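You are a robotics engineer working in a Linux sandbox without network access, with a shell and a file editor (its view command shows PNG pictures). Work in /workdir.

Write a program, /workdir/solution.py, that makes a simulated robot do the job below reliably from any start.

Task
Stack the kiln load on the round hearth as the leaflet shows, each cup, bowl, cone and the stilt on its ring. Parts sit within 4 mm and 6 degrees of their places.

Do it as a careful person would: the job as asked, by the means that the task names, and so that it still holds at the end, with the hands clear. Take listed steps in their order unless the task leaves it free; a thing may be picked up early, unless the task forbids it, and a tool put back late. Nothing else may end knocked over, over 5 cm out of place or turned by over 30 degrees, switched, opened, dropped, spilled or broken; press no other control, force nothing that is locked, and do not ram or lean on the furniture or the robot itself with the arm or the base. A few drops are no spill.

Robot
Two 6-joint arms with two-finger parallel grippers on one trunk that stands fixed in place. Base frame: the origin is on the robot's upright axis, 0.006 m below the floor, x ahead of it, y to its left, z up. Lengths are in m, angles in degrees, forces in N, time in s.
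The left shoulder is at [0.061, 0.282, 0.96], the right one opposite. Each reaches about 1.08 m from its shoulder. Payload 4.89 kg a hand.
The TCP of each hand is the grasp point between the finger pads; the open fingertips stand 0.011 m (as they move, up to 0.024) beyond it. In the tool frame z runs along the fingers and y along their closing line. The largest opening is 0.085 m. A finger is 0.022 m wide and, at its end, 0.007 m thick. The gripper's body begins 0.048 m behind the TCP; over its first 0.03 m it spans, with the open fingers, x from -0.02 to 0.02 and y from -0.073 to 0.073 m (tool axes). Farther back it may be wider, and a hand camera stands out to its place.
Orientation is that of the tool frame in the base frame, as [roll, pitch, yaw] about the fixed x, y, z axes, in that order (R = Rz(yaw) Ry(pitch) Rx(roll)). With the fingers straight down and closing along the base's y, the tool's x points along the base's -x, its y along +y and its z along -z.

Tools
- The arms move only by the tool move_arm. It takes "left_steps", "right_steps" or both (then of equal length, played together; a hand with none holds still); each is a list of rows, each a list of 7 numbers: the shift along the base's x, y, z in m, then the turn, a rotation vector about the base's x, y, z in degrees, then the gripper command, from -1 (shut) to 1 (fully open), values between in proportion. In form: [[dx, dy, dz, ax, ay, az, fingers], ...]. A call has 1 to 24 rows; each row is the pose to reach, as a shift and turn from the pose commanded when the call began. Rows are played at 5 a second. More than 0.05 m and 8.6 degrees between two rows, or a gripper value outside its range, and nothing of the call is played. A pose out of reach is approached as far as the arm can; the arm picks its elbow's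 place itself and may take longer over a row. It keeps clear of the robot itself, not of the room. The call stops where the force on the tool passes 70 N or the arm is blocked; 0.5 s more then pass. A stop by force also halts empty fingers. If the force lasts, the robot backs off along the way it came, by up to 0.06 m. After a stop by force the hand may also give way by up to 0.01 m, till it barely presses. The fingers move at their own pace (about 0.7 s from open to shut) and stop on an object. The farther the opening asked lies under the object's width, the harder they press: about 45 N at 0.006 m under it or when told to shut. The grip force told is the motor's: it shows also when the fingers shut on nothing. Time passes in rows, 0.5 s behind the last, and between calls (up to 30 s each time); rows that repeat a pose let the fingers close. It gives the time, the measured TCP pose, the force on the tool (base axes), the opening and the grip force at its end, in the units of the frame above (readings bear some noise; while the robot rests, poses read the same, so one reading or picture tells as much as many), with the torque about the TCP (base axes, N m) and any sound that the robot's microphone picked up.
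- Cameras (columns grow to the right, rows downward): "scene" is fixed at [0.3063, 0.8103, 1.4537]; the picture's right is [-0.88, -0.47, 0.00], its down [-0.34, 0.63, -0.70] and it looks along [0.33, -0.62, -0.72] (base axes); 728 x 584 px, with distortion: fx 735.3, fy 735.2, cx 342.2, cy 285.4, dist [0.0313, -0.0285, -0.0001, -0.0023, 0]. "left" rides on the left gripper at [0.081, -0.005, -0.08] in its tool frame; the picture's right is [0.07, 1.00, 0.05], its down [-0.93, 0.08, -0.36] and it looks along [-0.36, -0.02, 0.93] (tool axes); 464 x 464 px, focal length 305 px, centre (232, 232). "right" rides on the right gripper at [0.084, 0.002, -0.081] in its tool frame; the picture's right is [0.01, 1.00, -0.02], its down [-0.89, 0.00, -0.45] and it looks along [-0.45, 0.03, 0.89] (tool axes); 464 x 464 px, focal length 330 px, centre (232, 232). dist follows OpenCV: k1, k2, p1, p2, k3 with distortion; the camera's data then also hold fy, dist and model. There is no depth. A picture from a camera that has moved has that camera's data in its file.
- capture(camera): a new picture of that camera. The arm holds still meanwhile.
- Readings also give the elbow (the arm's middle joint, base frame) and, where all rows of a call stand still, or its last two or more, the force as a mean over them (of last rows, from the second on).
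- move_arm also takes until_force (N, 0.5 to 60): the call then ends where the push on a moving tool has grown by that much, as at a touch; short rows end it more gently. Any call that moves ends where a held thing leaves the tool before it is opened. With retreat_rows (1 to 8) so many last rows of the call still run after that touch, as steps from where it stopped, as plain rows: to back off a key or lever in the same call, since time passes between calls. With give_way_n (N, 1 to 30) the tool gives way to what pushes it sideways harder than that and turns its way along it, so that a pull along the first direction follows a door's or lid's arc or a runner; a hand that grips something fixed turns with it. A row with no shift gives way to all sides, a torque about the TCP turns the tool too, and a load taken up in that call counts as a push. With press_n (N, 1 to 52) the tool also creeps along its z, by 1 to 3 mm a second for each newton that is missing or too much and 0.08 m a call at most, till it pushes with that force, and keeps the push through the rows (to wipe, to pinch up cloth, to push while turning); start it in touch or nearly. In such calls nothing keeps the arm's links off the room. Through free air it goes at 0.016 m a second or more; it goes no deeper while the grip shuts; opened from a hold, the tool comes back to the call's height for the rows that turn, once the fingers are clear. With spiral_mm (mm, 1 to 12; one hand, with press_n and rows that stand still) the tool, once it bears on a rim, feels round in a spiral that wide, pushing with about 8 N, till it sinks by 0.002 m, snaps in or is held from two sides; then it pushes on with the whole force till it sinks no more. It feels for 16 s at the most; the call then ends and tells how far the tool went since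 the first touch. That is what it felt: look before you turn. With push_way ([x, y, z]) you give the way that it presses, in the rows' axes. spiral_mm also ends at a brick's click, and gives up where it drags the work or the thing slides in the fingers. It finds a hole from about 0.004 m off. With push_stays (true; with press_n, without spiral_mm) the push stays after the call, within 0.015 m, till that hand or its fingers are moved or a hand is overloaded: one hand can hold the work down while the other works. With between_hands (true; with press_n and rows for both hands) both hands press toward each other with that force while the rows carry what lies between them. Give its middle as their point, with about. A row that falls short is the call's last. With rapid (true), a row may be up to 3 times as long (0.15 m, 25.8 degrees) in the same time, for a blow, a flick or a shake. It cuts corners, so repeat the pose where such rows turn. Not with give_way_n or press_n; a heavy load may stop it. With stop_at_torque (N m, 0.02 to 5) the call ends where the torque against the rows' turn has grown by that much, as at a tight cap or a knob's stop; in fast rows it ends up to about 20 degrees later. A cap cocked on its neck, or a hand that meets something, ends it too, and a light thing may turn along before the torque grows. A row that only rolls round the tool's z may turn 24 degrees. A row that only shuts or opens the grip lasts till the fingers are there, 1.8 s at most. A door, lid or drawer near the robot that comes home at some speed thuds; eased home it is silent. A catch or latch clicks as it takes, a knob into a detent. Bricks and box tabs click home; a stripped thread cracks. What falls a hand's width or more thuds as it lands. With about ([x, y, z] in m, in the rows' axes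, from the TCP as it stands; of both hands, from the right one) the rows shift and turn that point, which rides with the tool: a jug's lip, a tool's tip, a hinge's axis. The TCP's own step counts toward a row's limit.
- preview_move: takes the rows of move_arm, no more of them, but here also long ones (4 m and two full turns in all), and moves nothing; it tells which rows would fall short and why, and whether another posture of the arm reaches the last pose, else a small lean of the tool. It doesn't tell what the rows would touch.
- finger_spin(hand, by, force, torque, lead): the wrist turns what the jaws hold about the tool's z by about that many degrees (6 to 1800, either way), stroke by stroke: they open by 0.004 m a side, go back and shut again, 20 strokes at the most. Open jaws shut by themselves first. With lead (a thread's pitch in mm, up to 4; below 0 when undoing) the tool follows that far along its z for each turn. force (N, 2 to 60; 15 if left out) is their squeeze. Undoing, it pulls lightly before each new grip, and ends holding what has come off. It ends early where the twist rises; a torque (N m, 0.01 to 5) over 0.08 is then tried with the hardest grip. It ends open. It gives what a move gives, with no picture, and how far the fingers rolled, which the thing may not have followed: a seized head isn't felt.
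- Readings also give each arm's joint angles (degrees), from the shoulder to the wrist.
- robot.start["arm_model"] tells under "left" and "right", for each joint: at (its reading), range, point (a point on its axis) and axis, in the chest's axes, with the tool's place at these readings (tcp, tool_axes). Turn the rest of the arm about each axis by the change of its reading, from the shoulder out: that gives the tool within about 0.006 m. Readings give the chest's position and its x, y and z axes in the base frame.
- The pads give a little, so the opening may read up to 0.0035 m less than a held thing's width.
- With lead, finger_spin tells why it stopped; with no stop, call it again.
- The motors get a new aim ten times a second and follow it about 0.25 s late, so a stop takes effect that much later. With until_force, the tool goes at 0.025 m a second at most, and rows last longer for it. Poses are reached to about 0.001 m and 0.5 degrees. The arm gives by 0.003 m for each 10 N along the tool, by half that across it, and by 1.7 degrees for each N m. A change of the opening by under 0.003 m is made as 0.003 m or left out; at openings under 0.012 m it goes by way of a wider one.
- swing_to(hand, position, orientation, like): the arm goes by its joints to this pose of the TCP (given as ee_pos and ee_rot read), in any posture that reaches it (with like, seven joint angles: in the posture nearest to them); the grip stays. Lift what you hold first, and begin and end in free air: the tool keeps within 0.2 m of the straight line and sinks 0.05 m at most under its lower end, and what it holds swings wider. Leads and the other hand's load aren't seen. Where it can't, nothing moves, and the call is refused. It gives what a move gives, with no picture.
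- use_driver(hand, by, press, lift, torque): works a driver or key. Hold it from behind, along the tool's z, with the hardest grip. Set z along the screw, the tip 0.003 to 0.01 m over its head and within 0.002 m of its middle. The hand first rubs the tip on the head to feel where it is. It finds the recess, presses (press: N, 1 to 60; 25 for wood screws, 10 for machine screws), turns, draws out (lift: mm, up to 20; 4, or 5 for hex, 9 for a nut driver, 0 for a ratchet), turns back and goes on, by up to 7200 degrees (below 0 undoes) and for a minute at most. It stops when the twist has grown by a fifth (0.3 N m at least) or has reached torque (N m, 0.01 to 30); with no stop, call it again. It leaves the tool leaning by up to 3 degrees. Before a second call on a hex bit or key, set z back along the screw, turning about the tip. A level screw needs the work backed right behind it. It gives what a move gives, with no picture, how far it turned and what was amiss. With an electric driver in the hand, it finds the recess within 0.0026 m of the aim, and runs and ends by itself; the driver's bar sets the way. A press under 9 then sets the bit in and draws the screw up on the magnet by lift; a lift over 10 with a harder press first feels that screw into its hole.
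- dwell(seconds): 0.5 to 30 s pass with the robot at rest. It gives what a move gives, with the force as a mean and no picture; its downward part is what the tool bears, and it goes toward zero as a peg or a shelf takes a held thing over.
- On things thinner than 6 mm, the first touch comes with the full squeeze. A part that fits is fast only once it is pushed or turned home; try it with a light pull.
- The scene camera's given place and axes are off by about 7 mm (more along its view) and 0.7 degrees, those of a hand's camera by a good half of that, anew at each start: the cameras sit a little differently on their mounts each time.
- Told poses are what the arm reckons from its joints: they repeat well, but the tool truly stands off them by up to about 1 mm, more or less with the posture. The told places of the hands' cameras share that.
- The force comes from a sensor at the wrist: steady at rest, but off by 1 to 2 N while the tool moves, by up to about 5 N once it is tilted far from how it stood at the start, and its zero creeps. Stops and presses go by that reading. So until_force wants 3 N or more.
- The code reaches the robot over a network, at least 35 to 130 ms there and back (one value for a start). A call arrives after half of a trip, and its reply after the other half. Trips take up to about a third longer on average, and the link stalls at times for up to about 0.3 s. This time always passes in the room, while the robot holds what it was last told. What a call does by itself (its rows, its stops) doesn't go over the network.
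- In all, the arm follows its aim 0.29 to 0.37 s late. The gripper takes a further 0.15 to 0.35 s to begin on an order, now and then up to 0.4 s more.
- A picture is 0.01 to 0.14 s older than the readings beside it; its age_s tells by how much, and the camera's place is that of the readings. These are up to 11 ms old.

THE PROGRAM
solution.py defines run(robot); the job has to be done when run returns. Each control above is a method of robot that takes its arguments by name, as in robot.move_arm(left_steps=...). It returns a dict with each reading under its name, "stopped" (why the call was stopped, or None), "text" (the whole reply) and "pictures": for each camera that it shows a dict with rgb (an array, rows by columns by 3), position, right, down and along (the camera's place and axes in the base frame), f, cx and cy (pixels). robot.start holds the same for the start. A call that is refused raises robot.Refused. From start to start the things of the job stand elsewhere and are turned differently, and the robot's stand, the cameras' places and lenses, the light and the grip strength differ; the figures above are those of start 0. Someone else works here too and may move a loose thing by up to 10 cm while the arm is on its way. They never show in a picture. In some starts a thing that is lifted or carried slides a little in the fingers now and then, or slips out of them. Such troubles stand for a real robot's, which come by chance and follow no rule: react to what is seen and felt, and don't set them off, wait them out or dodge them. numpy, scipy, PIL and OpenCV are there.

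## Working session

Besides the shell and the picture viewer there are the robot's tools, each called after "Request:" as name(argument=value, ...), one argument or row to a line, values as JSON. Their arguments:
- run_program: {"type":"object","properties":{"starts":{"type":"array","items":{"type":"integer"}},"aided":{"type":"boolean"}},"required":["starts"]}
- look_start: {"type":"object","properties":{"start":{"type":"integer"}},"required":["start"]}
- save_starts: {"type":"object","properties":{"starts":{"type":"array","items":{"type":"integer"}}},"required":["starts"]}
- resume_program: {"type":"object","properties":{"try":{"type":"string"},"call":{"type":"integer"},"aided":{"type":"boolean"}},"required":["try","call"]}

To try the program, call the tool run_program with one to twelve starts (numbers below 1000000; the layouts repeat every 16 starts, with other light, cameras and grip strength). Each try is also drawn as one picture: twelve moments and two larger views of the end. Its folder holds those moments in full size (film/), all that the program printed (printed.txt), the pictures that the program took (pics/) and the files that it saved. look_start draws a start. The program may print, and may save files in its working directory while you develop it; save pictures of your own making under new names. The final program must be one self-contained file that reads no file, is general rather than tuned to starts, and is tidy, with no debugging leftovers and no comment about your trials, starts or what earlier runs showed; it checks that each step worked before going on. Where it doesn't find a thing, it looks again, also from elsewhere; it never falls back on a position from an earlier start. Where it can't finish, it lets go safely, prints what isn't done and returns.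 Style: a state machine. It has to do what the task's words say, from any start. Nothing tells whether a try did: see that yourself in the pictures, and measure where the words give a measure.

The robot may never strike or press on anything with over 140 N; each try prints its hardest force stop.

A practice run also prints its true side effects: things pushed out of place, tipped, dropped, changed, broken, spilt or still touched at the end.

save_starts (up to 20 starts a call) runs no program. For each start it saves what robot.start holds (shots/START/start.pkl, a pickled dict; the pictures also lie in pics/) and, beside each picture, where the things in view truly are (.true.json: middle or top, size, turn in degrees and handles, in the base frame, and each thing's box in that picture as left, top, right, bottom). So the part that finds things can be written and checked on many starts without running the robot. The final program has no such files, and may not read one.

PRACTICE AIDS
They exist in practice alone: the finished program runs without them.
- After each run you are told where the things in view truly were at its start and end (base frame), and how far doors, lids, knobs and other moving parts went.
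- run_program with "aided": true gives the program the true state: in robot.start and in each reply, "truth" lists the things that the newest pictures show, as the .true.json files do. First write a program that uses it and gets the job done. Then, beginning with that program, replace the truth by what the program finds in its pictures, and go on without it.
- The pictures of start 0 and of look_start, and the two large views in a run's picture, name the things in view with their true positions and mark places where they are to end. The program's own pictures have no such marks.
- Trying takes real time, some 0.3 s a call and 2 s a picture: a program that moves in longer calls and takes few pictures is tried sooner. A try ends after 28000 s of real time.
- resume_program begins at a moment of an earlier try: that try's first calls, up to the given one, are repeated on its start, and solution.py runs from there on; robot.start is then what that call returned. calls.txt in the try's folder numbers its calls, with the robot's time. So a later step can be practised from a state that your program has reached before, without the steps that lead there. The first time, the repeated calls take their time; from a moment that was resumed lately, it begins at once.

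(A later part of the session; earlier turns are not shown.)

```bash
cd /workdir && cat dev/p4_world.py
```

```text
# --------------------------------------------------------------------------
# What is known of the bench
# --------------------------------------------------------------------------

class Part:
    """A thing of the kit, where it was last seen."""

    def __init__(self, kind, pose):
        self.kind, self.pose = kind, pose

    @property
    def corners(self):
        return placed(self.kind.corners, self.pose)

    @property
    def middle(self):
        return placed(self.kind.middle, self.pose)

    @property
    def bottom(self):
        return self.pose.p[2] + (self.kind.skin @ self.pose.R[2]).min()

    @property
    def top(self):
        return self.pose.p[2] + (self.kind.skin @ self.pose.R[2]).max()

    @property
    def spine(self):
        return placed(np.outer(np.linspace(0.2, 1.8, 5), self.kind.middle), self.pose)

    def columns(self):
        """Upright cylinders (x, y, radius, top) that enclose it."""
        if is_fallen(self.pose):
            return [(*point[:2], self.kind.radius, self.top) for point in self.spine]
        return [(*self.pose.p[:2], radius, self.pose.p[2] + top) for radius, top in self.kind.bulk]

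    def overlaps(self, other):
        radii = self.kind.radius, other.kind.radius
        return ((apart(self.middle, other.middle) < 0.7 * sum(radii)
                 or apart(self.spine[:, None], other.spine).min() < min(radii))
                and min(self.top, other.top) - max(self.bottom, other.bottom) > 0.012)

    def overhang(self, other):
        """How far the two reach into each other, seen from above."""
        if isinstance(self.kind, Disc):
            return self.kind.radius - apart(placed(other.kind.skin, other.pose), self.middle).min()
        return self.kind.radius + other.kind.radius - apart(self.spine[:, None], other.spine).min()

    def may_hide(self, other, eye):
        return self.top > other.bottom + 0.004 and (
            self.bottom > other.top - 0.004 or apart(eye, self.middle) < apart(eye, other.middle))


class Slot:
    """A place in the stack. The offset is in the frame of the disc that it stands on."""

    def __init__(self, kind, level, offset):
        self.kind, self.level, self.offset = kind, level, offset
        self.part = None
        self.attempts = self.searches = 0

    def __str__(self):
        return f"{self.kind.name} over the {('hearth', 'lower shelf', 'upper shelf')[self.level]}"


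class Ground:
    """The bench from above: where its felt is bare, and where foreign things stand on it."""

    CELL, HALF = 0.004, 175

    def __init__(self, middle, back, views, bodies):
        ticks = np.arange(-self.HALF, self.HALF + 1) * self.CELL
        self.middle, self.back = middle, back
        places = middle + np.stack([*np.meshgrid(ticks, ticks), np.zeros((len(ticks),) * 2)], axis=-1)
        seen, felt = np.zeros((2, *places.shape[:2]), np.uint8)
        for view in views:
            pixels = view.project(places)
            shown = view.without(bodies).shows(pixels)
            seen |= shown
            felt |= shown & (sample(view.colour("felt"), pixels) > 127)
        _, labels, sizes, _ = cv2.connectedComponentsWithStats(cv2.morphologyEx(felt, cv2.MORPH_OPEN, square(3)))
        felt = ((sizes[labels, cv2.CC_STAT_AREA] > 0.2 * felt.sum()) & (labels > 0)).astype(np.uint8)
        bench = np.zeros_like(felt)
        stamp(bench, np.vstack([np.argwhere(felt)[:, ::-1], [self.HALF] * 2]), 1)
        inland = self.depth(bench)
        behind = self.rearward(places) > 0
        vacant = np.ones_like(felt)
        for corners in bodies:
            stamp(vacant, self.cells(corners) + 0.5, 0)
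        strange = seen & vacant & (1 - felt) & ((inland > 0.012) | behind)
        _, labels = cv2.connectedComponents(cv2.morphologyEx(strange, cv2.MORPH_OPEN, square(3)))
        more_than_shadows = labels[(labels > 0) & (self.depth(vacant) > 0.02)]
        self.foreign = np.isin(labels, more_than_shadows).astype(np.uint8)
        self.distance = self.depth(1 - self.foreign) - self.depth(self.foreign)
        self.standing_room = places[(inland > 0.008) & (self.depth(1 - felt) < 0.045) & (apart(places, middle) < 0.68)]
        self.parking_room = places[::4, ::4][((inland > 0.06) & (self.distance > 0.06) & ~behind)[::4, ::4]]

    def depth(self, mask):
        return self.CELL * cv2.distanceTransform(mask, cv2.DIST_L2, 5).clip(0, 2 * self.HALF)

    def cells(self, points):
        return (points - self.middle)[..., :2] / self.CELL + self.HALF

    def rearward(self, points):
        """How far points lie in the rear of the bench, where the leaflet stands."""
        return (points - self.middle) @ self.back - 0.15

    def recognise(self, part):
        """Strike out a foreign thing that has turned out to be this part."""
        if self.to_foreign(part.spine).min() < 0:
            stamp(self.foreign, self.cells(part.middle + polygon(part.kind.radius + 0.015, 0)) + 0.5, 0)
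            self.distance = self.depth(1 - self.foreign) - self.depth(self.foreign)

    def to_foreign(self, points):
        """Distance from above to the nearest foreign thing, negative over one."""
        return sample(self.distance, self.cells(points))

    def foreign_below(self, body):
        """For each ball, its distance from above to a foreign thing, and how high that may be there.

        The wider a thing, the higher; in the rear it may slope up from its front, as the leaflet does.
        """
        points, radii, step = body[:, :3], body[:, 3], 0.01
        distances = self.to_foreign(points[:, None] - np.outer(step * np.arange(16), self.back)) - radii[:, None]
        from_front = step * ((distances < step).cumprod(axis=1).sum(axis=1) - 2)
        inside = np.maximum(np.minimum(from_front, self.rearward(points) + radii), -distances[:, 0])
        return distances[:, 0], self.middle[2] + 0.05 + 2 * inside.clip(0, 0.14)

    def foreign_gap(self, body):
        distances, tops = self.foreign_below(body)
        return np.maximum(distances, body[:, 2] - body[:, 3] - tops).min()


def distinct(sightings, taken=()):
    """The good sightings as parts, best first, without those that stand in a better one."""
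    parts = []
    for seen in sorted(sightings, key=lambda seen: -seen.quality):
        part = Part(seen.kind, seen.pose)
        if seen.quality > seen.kind.sure and not any(part.overlaps(other) for other in [*taken, *parts]):
            parts.append(part)
    return parts


def measure_upwards(hearth, back, across, views):
    """The upward length of a kit unit with which the tall parts fit the pictures best."""
    def bench_height(upwards):
        return hearth.p[2] - HEARTH_HEIGHT * upwards

    def fitness(upwards):
        kit = build_kit(across, upwards)
        return sum(max(locate(kit[name], at_height(pose, bench_height(upwards)), chosen, 0.006).quality
                       for name in names) for names, pose, chosen in samples)

    feet = Ground(at_height(hearth, bench_height(0.001)).p, back, views, []).standing_room
    samples = []
    for names, count in ((["cup"], 3), (["tall prop", "short prop"], 6)):
        kind = build_kit(across, 0.001)[names[-1]]
        found = sorted(detect_standing(kind, feet, views), key=lambda seen: -seen.quality)[:count]
        samples += [(names, seen.pose, nearest_views(kind, seen.pose, views, 4)) for seen in found]
    samples = [entry for entry in samples if entry[2]]
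    trials = np.arange(0.8e-3, 1.21e-3, 0.025e-3)
    scores = np.array([fitness(upwards) for upwards in trials])
    return float(np.average(trials, weights=(scores - 0.93 * scores.max()).clip(1e-9)))


class World:
    """The kit, the stack as the leaflet shows it, and the loose parts on the bench.

    leads: places where something has gone astray and that are yet to be searched.
    """

    def __init__(self, discs, across, views):
        self.rightward = heading(azimuth(discs[0].p - discs[2].p))
        self.back = np.cross(UP, self.rightward)
        self.across, self.upwards = across, measure_upwards(discs[1], self.back, across, views)
        self.kit = build_kit(across, self.upwards)
        self.hearth = Part(self.kit["hearth"], discs[1])
        self.bench = self.hearth.bottom
        self.loose = [Part(self.kit["shelf"], pose) for pose in discs[::2]]
        self.stands = [(*shelf.pose.p[:2], 0.055, shelf.bottom) for shelf in self.loose]
        self.slots = self.lay_out()
        self.leads = []
        rings = np.vstack([placed(polygon(RING_CIRCLE * across, 0, 3, first=60), disc) for disc in discs])
        for camera in {view.camera for view in views}:
            camera.learn_white(views, rings)
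        self.map_ground(views)
        self.take_stock(views)
        self.map_ground(views)

    def lay_out(self):
        """The places in the order of the leaflet; of three alike, the farthest comes first."""
        hearth = self.hearth.pose

        def middle(name, level, height=0.0, yaw=0.0):
            return [Slot(self.kit[name], level, upright(UP * height, yaw))]

        def three(name, level, circle, first):
            offsets = [circle * self.across * heading(first + step) for step in (0, 120, 240)]
            offsets.sort(key=lambda offset: -norm(placed(offset, hearth)))
            return [Slot(self.kit[name], level, upright(offset)) for offset in offsets]

        cone_yaw = max((30, 150, 270), key=lambda yaw: hearth.R @ heading(yaw) @ self.rightward)
        slots = []
        for level, (ware, prop) in enumerate((("cup", "tall prop"), ("bowl", "short prop"))):
            slots += middle("cone", level, yaw=cone_yaw) + three(ware, level, RING_CIRCLE, 60)
            slots += three(prop, level, PIN_CIRCLE, 0)
            slots += middle("shelf", level, self.kit[prop].bulk[0, 1] + self.kit["shelf"].height)
        return slots + middle("stilt", 2) + middle("pot", 2, self.kit["stilt"].height)

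    @property
    def stacked(self):
        return [self.hearth] + [slot.part for slot in self.slots if slot.part]

    @property
    def discs(self):
        return [part for part in self.stacked if isinstance(part.kind, Disc)]

    @property
    def open_slots(self):
        return [slot for slot in self.slots if not slot.part]

    @property
    def ready_slots(self):
        """The open places on the topmost disc."""
        return [slot for slot in self.open_slots if slot.level == len(self.discs) - 1]

    @property
    def uncovered(self):
        """The stacked parts on the topmost disc."""
        return [slot.part for slot in self.slots if slot.part and slot.level == len(self.discs) - 1]

    def on_stack(self, part):
        return apart(part.middle, self.hearth.pose.p) < self.hearth.kind.radius

    def covers(self, part):
        """Whether a shelf overhangs a loose part, or hems in one that has fallen."""
        return isinstance(part.kind, Disc) and any(
            part.overhang(other) > (-0.03 if is_fallen(other.pose) else 0)
            for other in self.loose if isinstance(other.kind, Kind))

    def free_stands(self, shelf):
        """Where a shelf's middle would be on each stand that no other shelf lies on, nearest first."""
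        spots = [np.array([x, y, top + shelf.kind.height]) for x, y, _, top in self.stands]
        others = [part for part in self.loose if part is not shelf and part.bottom > self.bench + 0.01]
        return sorted((spot for spot in spots if all(apart(spot, part.middle) > 0.08 for part in others)),
                      key=lambda spot: apart(spot, shelf.middle))

    def place_of(self, slot):
        return compose(self.discs[slot.level].pose, slot.offset)

    def missing(self):
        return Counter(slot.kind for slot in self.open_slots) - Counter(part.kind for part in self.loose)

    def map_ground(self, views):
        """With the whole kit accounted for, no part need be sought where something else stands."""
        ground = self.ground = Ground(at_height(self.hearth.pose, self.bench).p, self.back, views,
                                      [part.corners for part in self.stacked + self.loose])
        if not self.missing():
            ground.standing_room = ground.standing_room[ground.to_foreign(ground.standing_room) > 0.004]

    def unstack(self, part):
        for slot in self.slots:
            if slot.part is part:
                slot.part = None
                self.loose.append(part)

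    def lose(self, part):
        self.unstack(part)
        self.loose.remove(part)
        self.leads.append(part.middle)

    def clear_view(self, part, view):
        """The picture without what stands before the part."""
        return view.without([other.corners for other in self.stacked + self.loose
                             if other is not part and other.may_hide(part, view.eye)])

    def look_for(self, part, views, radius=0.006, any_yaw=False, share=0.7):
        """Fit a part near its last place. None if no picture shows enough of that place."""
        views = [self.clear_view(part, view) for view in views if in_sight(part.kind, part.pose, view, share)]
        views = [view for view in views if in_sight(part.kind, part.pose, view, share)]
        views.sort(key=lambda view: norm(view.eye - part.pose.p))
        return locate(part.kind, part.pose, views[:3], radius, any_yaw) if views else None

    def drift(self, view):
        """How far the stack seems shifted in a picture, through the arm's error in that posture."""
        disc = self.discs[-1]
        seen = fit(disc.kind, disc.pose, [self.clear_view(disc, view)], freedoms(np.eye(3)[:2]), (4, 3, 2))
        shift = seen.pose.p - disc.pose.p
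        return shift if seen.quality > 0.4 and norm(shift) < 0.004 else np.zeros(3)

    def unexplained(self, views, feet):
        """The pictures, and the places on a surface, without the known parts that rise above it."""
        parts = [part for part in self.stacked + self.loose if part.top > feet[0, 2] + 0.0125]
        for part in parts:
            feet = feet[(apart(feet, part.middle) > part.kind.radius) | (feet[:, 2] < part.bottom - 0.02)]
        return [view.without([part.corners for part in parts]) for view in views], feet

    def newcomers(self, views, surface):
        """Fits of the kinds still needed, standing wherever their colour shows."""
        rest, feet = self.unexplained(views, surface)
        return [self.look_for(Part(kind, upright(foot)), views, 0.014, any_yaw=True)
                for kind in dict.fromkeys(slot.kind for slot in self.open_slots if isinstance(slot.kind, Kind))
                for foot in peaks(feet, colour_scores(kind, feet, rest), 0.38, 0.02, 45)]

    def casualties(self, views, surface):
        """Fits of the missing kinds and their look-alikes, lying wherever their colour shows."""
        rest, feet = self.unexplained(views, surface)
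        colours = {kind.fallen_colour for kind in self.missing() if isinstance(kind, Kind)}
        sightings = []
        for kind in [kind for kind in self.kit.values() if isinstance(kind, Kind) and kind.fallen_colour in colours]:
            for point in peaks(feet, colour_scores(kind, feet, rest, fallen=True), 0.35, 0.025, 12):
                seen = locate_fallen(kind, point, rest)
                if seen.quality > FAIR_FIT:
                    below = np.append(placed(kind.middle, seen.pose)[:2], point[2])
                    sightings += [seen, locate_fallen(kind, below, rest),
                                  locate(kind, upright(below), rest, 0.008, any_yaw=True)]
        return [seen for seen in sightings if sum(in_sight(seen.kind, seen.pose, view, 0.5) for view in rest) > 1]

    def stray_shelves(self, views):
        """Fits of a missing shelf: at the height of the stands, on the bench, or in its place."""
        kind = self.kit["shelf"]
        if not (views and self.missing()[kind]):
            return []
        places = [(views[0].on_level(views[0].centre, z + kind.height), 0.13)
                  for z in (self.stands[0][3], self.bench)]
        places += [(self.place_of(slot).p + UP * rise, 0.02) for slot in self.ready_slots if slot.kind is kind
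                   for rise in (0, 0.01, 0.02)]
        rough = [locate(kind, upright(place), views[:1], radius, any_yaw=True) for place, radius in places]
        return [fit(kind, seen.pose, views, freedoms(np.eye(3), np.eye(3)), (6, 5, 4, 3, 2, 2)) for seen in rough]

    def confirm(self, parts, views):
        """See that parts are still there. Returns those that the pictures do not show."""
        unseen = []
        for part in parts:
            seen = self.look_for(part, views, 0.012)
            if seen is None:
                unseen.append(part)
            elif seen.quality < seen.kind.sure - 0.17:
                self.lose(part)
            elif part in self.loose or apart(seen.pose.p, part.pose.p) > 0.003:
                self.unstack(part)
                part.pose = seen.pose
        return unseen

    def admit(self, sightings, unseen):
        """List newly seen parts. One too many of a kind, if clearly seen, has been moved here."""
        sightings = [seen for seen in sightings if self.missing()[seen.kind] or seen.quality > seen.kind.sure + 0.12]
        for part in distinct(sightings, self.stacked + self.loose):
            moved = [old for old in unseen if old.kind is part.kind and old in self.loose
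                     and apart(old.middle, part.middle) < 0.12]
            if moved and not self.missing()[part.kind]:
                self.loose.remove(min(moved, key=lambda old: apart(old.middle, part.middle)))
            if self.missing()[part.kind]:
                self.loose.append(part)
                self.ground.recognise(part)

    def take_stock(self, views, thorough=False):
        """Bring the list of parts up to date; if thorough, also what is on a disc or has fallen."""
        small = [part for part in self.loose if isinstance(part.kind, Kind)]
        unseen = self.confirm(self.loose + self.uncovered if thorough else small, views)
        tops = [part.pose.p + lattice(part.kind.radius, Ground.CELL) for part in self.discs[-1:] + self.loose
                if thorough and isinstance(part.kind, Disc)]
        sightings = []
        for surface in [self.ground.standing_room, *tops]:
            found = self.newcomers(views, surface) + (self.casualties(views, surface) if thorough else [])
            sightings += [seen for seen in filter(None, found)
                          if apart(surface, placed(seen.kind.middle, seen.pose)).min() < 0.007]
        if thorough:
            sightings += self.stray_shelves(views)
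            sightings += [self.look_for(Part(slot.kind, self.place_of(slot)), views, 0.012, any_yaw=True)
                          for slot in self.ready_slots if isinstance(slot.kind, Kind)]
        self.admit(filter(None, sightings), unseen)
```

```bash
cd /workdir && cat dev/p6_job.py
```

```text
# --------------------------------------------------------------------------
# The job
# --------------------------------------------------------------------------

class State(Enum):
    FIND_DISCS = auto()
    SURVEY = auto()
    CHOOSE = auto()
    SEARCH = auto()
    APPROACH = auto()
    PUSH = auto()
    GRASP = auto()
    SET_DOWN = auto()
    CHECK = auto()
    INSPECT_LEVEL = auto()
    APPROACH_SHELF = auto()
    GRASP_SHELF = auto()
    LAY_SHELF = auto()
    CHECK_SHELF = auto()
    PARK_SHELF = auto()
    RECOVER = auto()
    FINISH = auto()
    DONE = auto()


def misplacement(part, place):
    """Shift seen from above, and turn, of a part against its place."""
    period = part.kind.period
    twist = abs(wrap(yaw_of(part.pose) - yaw_of(place), period)) if period else 0.0
    return apart(part.pose.p, place.p), max(twist, tilt_of(part.pose))


def tool_for(load, goal, near):
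    """The tool pose, close to a planned one, that brings the load to its goal."""
    R = turn_onto(near.R @ load.pose.R[:, 2], goal.R[:, 2]) @ near.R
    if load.kind.period:
        twist = azimuth(goal.R.T @ R @ load.pose.R[:, 0])
        R = turn(-wrap(twist, load.kind.period) * goal.R[:, 2]) @ R
    return Pose(goal.p - R @ load.pose.p, R)


class Job:
    """The state machine. Each state's method does one step, checks it and names the next state."""

    MOST_SETBACKS, MOST_ATTEMPTS, MOST_DETOURS, MOST_PICTURES = 30, 6, 24, 420

    def __init__(self, robot):
        self.robot = robot
        self.arms = {hand: Arm(robot, hand) for hand in HANDS}
        self.cameras = {hand: Camera() for hand in HANDS}
        self.planner = Planner(self.arms)
        self.world = None
        self.views, self.row = [], None
        self.move = self.load = self.watch = self.watch_drift = None
        self.unfound = Counter()
        self.rounds = Counter()

    def run(self):
        state = State.FIND_DISCS
        while state is not State.DONE:
            try:
                state = getattr(self, state.name.lower())()
            except (Setback, self.robot.Refused, np.linalg.LinAlgError) as trouble:
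                print(f"{state.name}: {trouble}")
                self.rounds["setbacks"] += 1
                excess = self.rounds["setbacks"] - self.MOST_SETBACKS
                state = State.RECOVER if excess < 1 else State.FINISH if excess < 3 else State.DONE
        self.report()

    def report(self):
        if self.world is None:
            print("Not done: the hearth and the shelves were not found, so nothing is stacked.")
        elif self.world.open_slots:
            counts = Counter(map(str, self.world.open_slots))
            print("Not done:", ", ".join(f"{count} x {name}" for name, count in counts.items()))
        else:
            print("The kiln load is stacked.")

    # ---- Moving and looking

    @property
    def arm(self):
        return self.arms[self.move.hand]

    @staticmethod
    def go(arm, *path, **options):
        """Follow a path. An arm that ends off its goal without touching anything corrects once."""
        there = arm.move(*path, **options)
        if not there and not arm.stopped and norm(arm.force) < 12:
            there = arm.move(path[-1], **{**options, "pace": 0.1})
        if not there:
            raise Setback(arm.stopped.split(";")[0] if arm.stopped else f"the {arm.hand} arm fell short")

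    def rise(self, arm, load=None):
        above = self.planner.raised(arm, arm.pose, load, arm.flipped)
        if above.p[2] > arm.pose.p[2] + 0.002:
            self.go(arm, above, pace=0.4)

    def travel(self, arm, goal, load=None):
        self.go(arm, *self.planner.route(arm, goal, load), pace=0.6 if load else 1.0)

    def change_posture(self, arm, flipped):
        if arm.flipped != flipped:
            side = SIDE[arm.hand]
            place = np.array([0.66, 0.44 * side, max(1.05, self.world.bench + 0.36)])
            poses = {False: Pose(place, tool_axes(-45 * side, 30)),
                     True: Pose(place, tool_axes(15 * side, 65, 90 * side))}
            self.travel(arm, poses[arm.flipped])
            arm.swing(poses[flipped], flipped)
            if arm.flipped != flipped:
                raise Setback(f"the {arm.hand} arm did not change its posture")

    def rest(self, arm):
        if norm(arm.pose.p - rest_pose(arm.hand).p) > 0.03:
            self.change_posture(arm, False)
            self.travel(arm, rest_pose(arm.hand))

    def use(self, hand, flipped=False):
        """Ready an arm for work; the other one goes out of its way."""
        self.rest(self.arms[OTHER[hand]])
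        self.change_posture(self.arms[hand], flipped)
        return self.arms[hand]

    def look(self, arm):
        self.rounds["pictures"] += 1
        picture = self.robot.capture(camera=arm.hand)["pictures"][arm.hand]
        return View(picture, self.cameras[arm.hand], arm.pose, arm.width)

    def look_from(self, viewpoints):
        views = []
        for hand, tool in filter(None, viewpoints):
            arm = self.use(hand)
            self.rise(arm)
            arm.opening = FULL_OPENING
            self.travel(arm, tool)
            views.append(self.look(arm))
        return views

    # ---- Finding things

    def find_discs(self):
        """Look over the bench from high up for the hearth between its two shelves."""
        reaches = (0.8, 0.68, 0.92)
        if self.rounds["overviews"] == len(reaches):
            return State.FINISH
        x = reaches[self.rounds["overviews"]]
        self.rounds["overviews"] += 1
        for hand in HANDS:
            views = self.look_from(self.planner.viewpoint(np.array([x, y * SIDE[hand], 0.73]), 0.52, [hand])
                                   for y in (0.4, 0.2, 0.0))
            self.cameras[hand].learn_felt(views)
            self.views += views
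        self.row = find_disc_row(self.views)
        return State.SURVEY if self.row else State.FIND_DISCS

    def survey(self):
        """See a shelf from all round with each camera to calibrate it, and look over all parts."""
        viewpoint, hearth = self.planner.viewpoint, self.row[1]
        leftward = heading(azimuth(self.row[2] - self.row[0]))
        front = np.cross(UP, leftward)
        for hand, shelf in (("right", self.row[0]), ("left", self.row[2])):
            spots = [hearth + SIDE[hand] * aside * leftward + ahead * front - 0.03 * UP
                     for aside, ahead in ((0.08, 0.19), (0.25, 0.2), (0.42, 0.19), (0.45, 0.0))]
            around = [((10,), (55, 45)), ((10,), (25, 35)), ((80, 60, 40), (25, 15)),
                      ((170,), (0, -10, -20)), ((260, 280, 300), (20, 30))]
            self.views += self.look_from([
                viewpoint(hearth, 0.28, [hand]), *(viewpoint(spot, 0.34, [hand]) for spot in spots),
                *(viewpoint(shelf, 0.26, [hand], *way) or viewpoint(hearth, 0.26, [hand], *way) for way in around)])
        calibration = calibrate(self.row, self.views)
        if calibration is None:
            return State.FIND_DISCS
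        self.world = self.planner.world = World(*calibration, self.views)
        self.views = []
        return State.CHOOSE

    def search(self):
        """Look for missing parts: first where they went astray, then over the whole bench."""
        world = self.world
        self.rounds["searches"] += 1
        step = 0.05 * heading(90 + 50 * self.rounds["searches"])
        places = [world.ground.middle + aside * world.rightward + behind * world.back
                  for aside, behind in product((-0.42, -0.2, 0.0, 0.2, 0.42), (-0.21, 0.02))]
        place = places[0]
        for _ in range(16):
            if world.leads:
                place = np.append(world.leads[0][:2], world.bench)
            elif places and world.missing() - self.unfound:
                place = places.pop(int(apart(np.array(places), place).argmin()))
            else:
                break
            if apart(place, world.hearth.pose.p) < world.hearth.kind.radius:
                place[2] = world.discs[-1].pose.p[2]
            world.take_stock(self.look_from(self.planner.any_viewpoint(place + side * step) for side in (-1, 1)),
                             thorough=True)
            world.leads = [lead for lead in world.leads if apart(lead, place) > 0.08]
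        world.leads, self.unfound = [], world.missing()
        return State.CHOOSE

    def choose(self):
        """Decide on the next move."""
        world = self.world
        for slot in world.ready_slots:
            for part in [part for part in world.loose if part.kind is slot.kind and world.on_stack(part)]:
                self.accept(slot, part)
        self.rounds["detours"] += 1
        if (not world.open_slots or self.rounds["detours"] > self.MOST_DETOURS
                or self.rounds["pictures"] > self.MOST_PICTURES):
            return State.FINISH
        slot = world.open_slots[0]
        self.unfound &= world.missing()
        if slot.searches < 2 and all(part.kind is not slot.kind for part in world.loose):
            slot.searches += 1
            del self.unfound[slot.kind]
        if world.missing() - self.unfound:
            return State.SEARCH
        world.leads, self.move = [], None
        if not world.uncovered and self.rounds["detours"] < 10:
            self.move = self.planner.fetch_out()
        self.move = self.move or self.planner.next_move(slot)
        if self.move is None and slot.searches < 2:
            slot.searches += 1
            world.leads = [part.middle for part in world.loose if part.kind is slot.kind or world.on_stack(part)]
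            return State.SEARCH
        if self.move is None or slot.attempts >= self.MOST_ATTEMPTS:
            return State.FINISH
        if isinstance(self.move.part.kind, Disc):
            return State.INSPECT_LEVEL if self.move.slot else State.APPROACH_SHELF
        return State.APPROACH

    def unchanged(self, views):
        """Take stock; whether all loose parts are still where the move was planned for."""
        before = {part: part.pose for part in self.world.loose}
        self.world.take_stock(views)
        return set(before) == set(self.world.loose) and all(
            apart(part.pose.p, pose.p) < 0.005 and norm(turn_between(pose.R, part.pose.R)) < 15
            for part, pose in before.items())

    # ---- Holding and setting down

    @property
    def holding(self):
        return bool(self.load) and self.arm.width > self.move.take.width - 0.0045 and self.arm.squeeze > 8

    def check_hold(self):
        if not self.holding:
            raise Setback(f"the {self.load.kind.name} is not in the fingers")

    def take_hold(self):
        arm, part, width = self.arm, self.move.part, self.move.take.width
        self.load = Part(part.kind, compose(inverse(arm.pose), part.pose))
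        self.world.loose.remove(part)
        arm.set_opening(width - 0.007 if width > 0.015 else 0)
        self.check_hold()

    def let_go(self, opening, pose):
        """Open the fingers a little; the load is a loose part again, expected at a pose."""
        part = self.move.part
        self.arm.set_opening(opening)
        part.pose, self.load = pose, None
        self.world.loose.append(part)

    def lower(self, seat, beyond=0.01):
        """Sink gently until the load bears. Returns how far above its seat the tool stopped."""
        arm = self.arm
        heights = np.arange(arm.pose.p[2] - seat.p[2], -beyond, -0.001)
        arm.play([shifted(seat, UP * height) for height in heights], until_force=4)
        self.check_hold()
        if not arm.stopped:
            raise Setback(f"nothing bears the {self.load.kind.name}")
        return arm.pose.p[2] - seat.p[2]

    def thread(self, seat, depth, slack):
        """Lower the load until it bears within a slack of its seat. On pins of a depth, feel around."""
        arm = self.arm
        for offset in [np.zeros(3), *polygon(0.0015, 0, 4), *polygon(0.003, 0, 6, first=45)]:
            if offset.any():
                height = max(arm.pose.p[2] + 0.012, seat.p[2] + depth + 0.004)
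                self.go(arm, at_height(arm.pose, height), at_height(shifted(seat, offset), height), pace=0.1)
            if self.lower(shifted(seat, offset)) < slack:
                return
        raise Setback(f"the {self.load.kind.name} does not go down to its place")

    def accept(self, slot, part):
        """Count a part as stacked if it sits well enough; the more tries, the less strictly."""
        place = self.world.place_of(slot)
        shift, twist = misplacement(part, place)
        allowed = (0.0023, 3.5) if slot.attempts < 3 else (0.0035, 5.0)
        if shift < allowed[0] and twist < allowed[1] and abs(part.pose.p[2] - place.p[2]) < 0.004:
            self.world.loose.remove(part)
            part.pose = upright(part.pose.p, yaw_of(part.pose))
            slot.part, self.rounds["detours"] = part, 0

    # ---- Small parts

    def approach(self):
        """Go over the part, see that it and its neighbours are where they were, and reach for it."""
        arm, move, part = self.use(self.move.hand), self.move, self.move.part
        grip = compose(inverse(part.pose), move.take.tool)
        lookout = move.hand, self.planner.raised(arm, move.take.tool)
        if not arm.faces(lookout[1], part.middle):
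            lookout = self.planner.any_viewpoint(part.middle, [move.hand]) or lookout
        if not self.unchanged(self.look_from([lookout])):
            return State.CHOOSE
        arm.opening = move.take.opening
        tool = compose(part.pose, grip)
        self.travel(arm, tool)
        clear = part.top + 0.008 - placed(finger_points(arm.opening), tool)[:, 2].min()
        self.go(arm, shifted(tool, UP * clear), pace=0.4, until_force=8)
        seen = self.world.look_for(part, [self.look(arm)], 0.004, share=0.4)
        if seen and seen.quality < FAIR_FIT:
            self.world.lose(part)
            return State.SEARCH
        part.pose = seen.pose if seen else part.pose
        tool = compose(part.pose, grip)
        self.go(arm, shifted(tool, UP * clear), tool, pace=0.1, until_force=6)
        return State.GRASP if move.take.width else State.PUSH

    def push(self):
        """Slide a hemmed-in part along the bench with the fingertips, and draw them back."""
        arm, move = self.arm, self.move
        way = move.put.tool.p - move.take.tool.p
        if arm.move(shifted(arm.pose, way), pace=0.1, until_force=8):
            move.part.pose = move.goal
        self.go(arm, shifted(arm.pose, -0.008 * unit(way)), pace=0.1)
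        return State.CHECK

    def grasp(self):
        """Close the fingers and carry the part to above its goal."""
        arm, move = self.arm, self.move
        self.take_hold()
        if move.take.way_out.any():
            move.part.pose = shifted(move.part.pose, move.take.way_out)
            self.go(arm, shifted(arm.pose, move.take.way_out + 0.001 * UP), pace=0.1)
        if self.world.on_stack(move.part):
            self.rise(arm, self.load)
        self.travel(arm, tool_for(self.load, move.goal, move.put.tool), self.load)
        self.check_hold()
        return State.SET_DOWN

    def set_down(self):
        """Lower the part until it bears, and let go. It may have slid down in the fingers."""
        arm, move, load = self.arm, self.move, self.load
        goal = move.goal
        if move.slot:
            move.slot.attempts += 1
            goal = shifted(goal, self.world.drift(self.look(arm).without([placed(load.corners, arm.pose)])))
        seat = tool_for(load, goal, move.put.tool)
        depth = PEG_LENGTH * self.world.upwards if move.slot and "prop" in load.kind.name else 0.0
        self.go(arm, at_height(seat, arm.pose.p[2]), pace=0.3)
        if arm.move(shifted(seat, UP * (depth + 0.014)), pace=0.3, until_force=7) or not arm.stopped:
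            self.thread(seat, depth, slack=depth - 0.0015 if depth else 0.02)
        elif move.slot:
            raise Setback(f"the {load.kind.name} meets something above its place")
        self.check_hold()
        self.let_go(move.put.opening - 0.0015, goal)
        return State.CHECK

    def check(self):
        """Rise and measure where the part stands. One that was laid down may roll, and is sought."""
        arm, part, world = self.arm, self.move.part, self.world
        self.rise(arm)
        lookout = not arm.faces(arm.pose, part.middle) and self.planner.any_viewpoint(part.middle, [arm.hand])
        view, = self.look_from([lookout or (arm.hand, arm.pose)])
        seen = world.look_for(part, [view], 0.012, share=0.4)
        if is_fallen(part.pose) or seen is None or seen.quality < part.kind.sure - 0.15:
            world.lose(part)
            return State.SEARCH
        part.pose = shifted(seen.pose, -world.drift(view)) if self.move.slot else seen.pose
        return State.CHOOSE

    # ---- Shelves

    def inspect_level(self):
        """Before a level is covered, see all of it from where the other hand will watch."""
        world, move = self.world, self.move
        holder = np.vstack([move.put.body + [0, 0, rise, 0] for rise in (0, 0.06)])
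        watches = (self.planner.viewpoint(move.goal.p + 0.03 * UP, distance, [OTHER[move.hand]], (15, 45, 75),
                                          beside=holder) for distance in (0.27, 0.32, 0.37))
        self.watch = first_of(watches)
        if self.watch is None:
            self.planner.mishaps.append(move.put.tool)
            return State.CHOOSE
        view, = self.look_from([self.watch])
        self.watch_drift = world.drift(view)
        self.rounds[move.slot] += 1
        for part in world.uncovered if self.rounds[move.slot] < 3 else []:
            seen = world.look_for(part, [view])
            if seen and (seen.quality < FAIR_FIT or apart(seen.pose.p - self.watch_drift, part.pose.p) > 0.003):
                world.lose(part)
        return State.APPROACH_SHELF if world.open_slots[0] is move.slot else State.SEARCH

    def approach_shelf(self):
        """See that the shelf and the parts along the hand's way in are where they were."""
        world, move, shelf = self.world, self.move, self.move.part
        views = self.look_from([self.planner.any_viewpoint(move.take.tool.p, [move.hand])
                                or self.planner.any_viewpoint(shelf.pose.p)])
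        unchanged = self.unchanged(views)
        seen = world.look_for(shelf, views, 0.02, share=0.4)
        if seen is None or seen.quality < GOOD_FIT:
            world.lose(shelf)
            return State.SEARCH
        tool = compose(seen.pose, compose(inverse(shelf.pose), move.take.tool))
        shelf.pose, self.move = seen.pose, move._replace(take=move.take._replace(tool=tool))
        return State.GRASP_SHELF if unchanged and apart(tool.p, move.take.tool.p) < 0.005 else State.CHOOSE

    def grasp_shelf(self):
        """Pinch the rim, lift the shelf level and carry it to above the pins."""
        move = self.move
        arm, tool = self.use(move.hand, flipped=True), move.take.tool
        arm.opening = move.take.opening
        self.travel(arm, backed(tool))
        self.go(arm, backed(tool), tool, pace=0.1, until_force=8)
        self.take_hold()
        self.go(arm, *shelf_lift(tool), pace=0.25)
        self.check_hold()
        level = upright(move.part.pose.p, yaw_of(move.part.pose))
        self.load.pose = compose(inverse(arm.pose), at_height(level, arm.pose.p[2] + move.take.width / 2))
        if not move.slot:
            return State.PARK_SHELF
        self.travel(arm, move.put.tool, self.load)
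        self.check_hold()
        return State.LAY_SHELF

    def see_shelf(self, pose, radius):
        """The pose of the shelf at the holding hand, as the watching hand sees it."""
        kind, arm = self.move.part.kind, self.arm
        view = self.look(self.arms[self.watch[0]]).without(
            [placed(block, arm.pose) for block in finger_blocks(arm.width)])
        poses = [Pose(pose.p, turn(UP * yaw) @ pose.R) for yaw in range(-21, 22, 3)]
        poses = best_poses(kind, poses, lattice(radius, 0.0015), [view], count=2)
        seen = best_fit(kind, poses, [view], freedoms(np.eye(3), np.eye(3)))
        seen = fit(kind, seen.pose, [view], freedoms(np.eye(3), np.eye(3)))
        if seen.quality < GOOD_FIT:
            raise Setback("the shelf is not seen over the stack")
        return shifted(seen.pose, -self.watch_drift)

    def lay_shelf(self):
        """With the other hand watching, bring the holes over the pins and lower the shelf."""
        world, arm, move = self.world, self.arm, self.move
        self.travel(self.arms[self.watch[0]], self.watch[1])
        move.slot.attempts += 1
        props = [slot for slot in world.slots if slot.level == move.slot.level and "prop" in slot.kind.name]
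        goal = shifted(move.goal, np.mean([slot.part.pose.p - world.place_of(slot).p for slot in props], axis=0))
        depth = PIN_LENGTH * world.upwards
        for _ in range(4):
            self.load.pose = compose(inverse(arm.pose), self.see_shelf(compose(arm.pose, self.load.pose), 0.03))
            seat = tool_for(self.load, goal, move.put.tool)
            ready = shifted(seat, UP * (depth + 0.006))
            if norm(ready.p - arm.pose.p) < 0.002 and norm(turn_between(ready.R, arm.pose.R)) < 1:
                break
            self.go(arm, at_height(seat, max(arm.pose.p[2], ready.p[2])), ready, pace=0.2)
        self.thread(seat, depth, slack=0.004)
        self.go(arm, shifted(arm.pose, UP * SHELF_RELEASE_RISE), pace=0.1)
        self.let_go(move.put.opening, goal)
        return State.CHECK_SHELF

    def check_shelf(self):
        """Draw the hand back and see how the shelf lies. Missing parts may have been under it."""
        arm, move = self.arm, self.move
        self.go(arm, shifted(arm.pose, -SHELF_RETREAT * heading(azimuth(arm.pose.R[:, 2]))), pace=0.1)
        move.part.pose = self.see_shelf(move.goal, 0.008)
        self.rest(self.arms[self.watch[0]])
        self.unfound.clear()
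        self.world.leads.append(placed(placed(move.goal.p, inverse(move.put.tool)), move.take.tool))
        return State.CHOOSE

    def park_shelf(self):
        """Lay the held shelf on a stand."""
        arm, move = self.arm, self.move
        self.rest(self.arms[OTHER[arm.hand]])
        way = shelf_lift(move.put.tool)[::-1]
        self.travel(arm, way[0], self.load)
        self.go(arm, *way[:2], pace=0.25)
        arm.move(way[2], move.put.tool, pace=0.1, until_force=12)
        self.check_hold()
        self.let_go(move.put.opening, move.goal)
        self.go(arm, move.put.tool, backed(move.put.tool), pace=0.1)
        return State.CHOOSE

    # ---- Trouble and the end

    def recover(self):
        """After a setback, take back what is still held, or else free the hands and look around."""
        if self.world is None:
            return State.FIND_DISCS
        if self.move is None:
            return State.CHOOSE
        world, arm, move = self.world, self.arm, self.move
        self.planner.mishaps.append(arm.pose)
        if self.holding:
            self.move = move._replace(goal=move.part.pose, slot=None, put=move.take)
            if isinstance(move.part.kind, Disc):
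                return State.PARK_SHELF
            self.rise(arm, self.load)
            self.travel(arm, tool_for(self.load, move.part.pose, move.take.tool), self.load)
            return State.SET_DOWN
        if self.load:
            self.load = None
            arm.set_opening(max(arm.width, move.take.width) + 2 * SHELF_PLAY)
            world.leads.append(arm.pose.p)
        elif move.part in world.loose:
            world.lose(move.part)
        world.leads.append(move.part.middle)
        if arm.flipped:
            self.go(arm, backed(arm.pose), pace=0.2)
        self.rise(arm)
        return State.SEARCH

    def finish(self):
        """Set down what is still held, and take the hands away."""
        if self.holding:
            arm = self.arm
            arm.move(at_height(arm.pose, self.world.bench), pace=0.1, until_force=8)
            self.let_go(self.move.take.opening, compose(arm.pose, self.load.pose))
            arm.move(backed(arm.pose), pace=0.2)
        for arm in sorted(self.arms.values(), key=lambda arm: -arm.pose.p[2]):
            self.rest(arm)
        return State.DONE


def run(robot):
    Job(robot).run()
```

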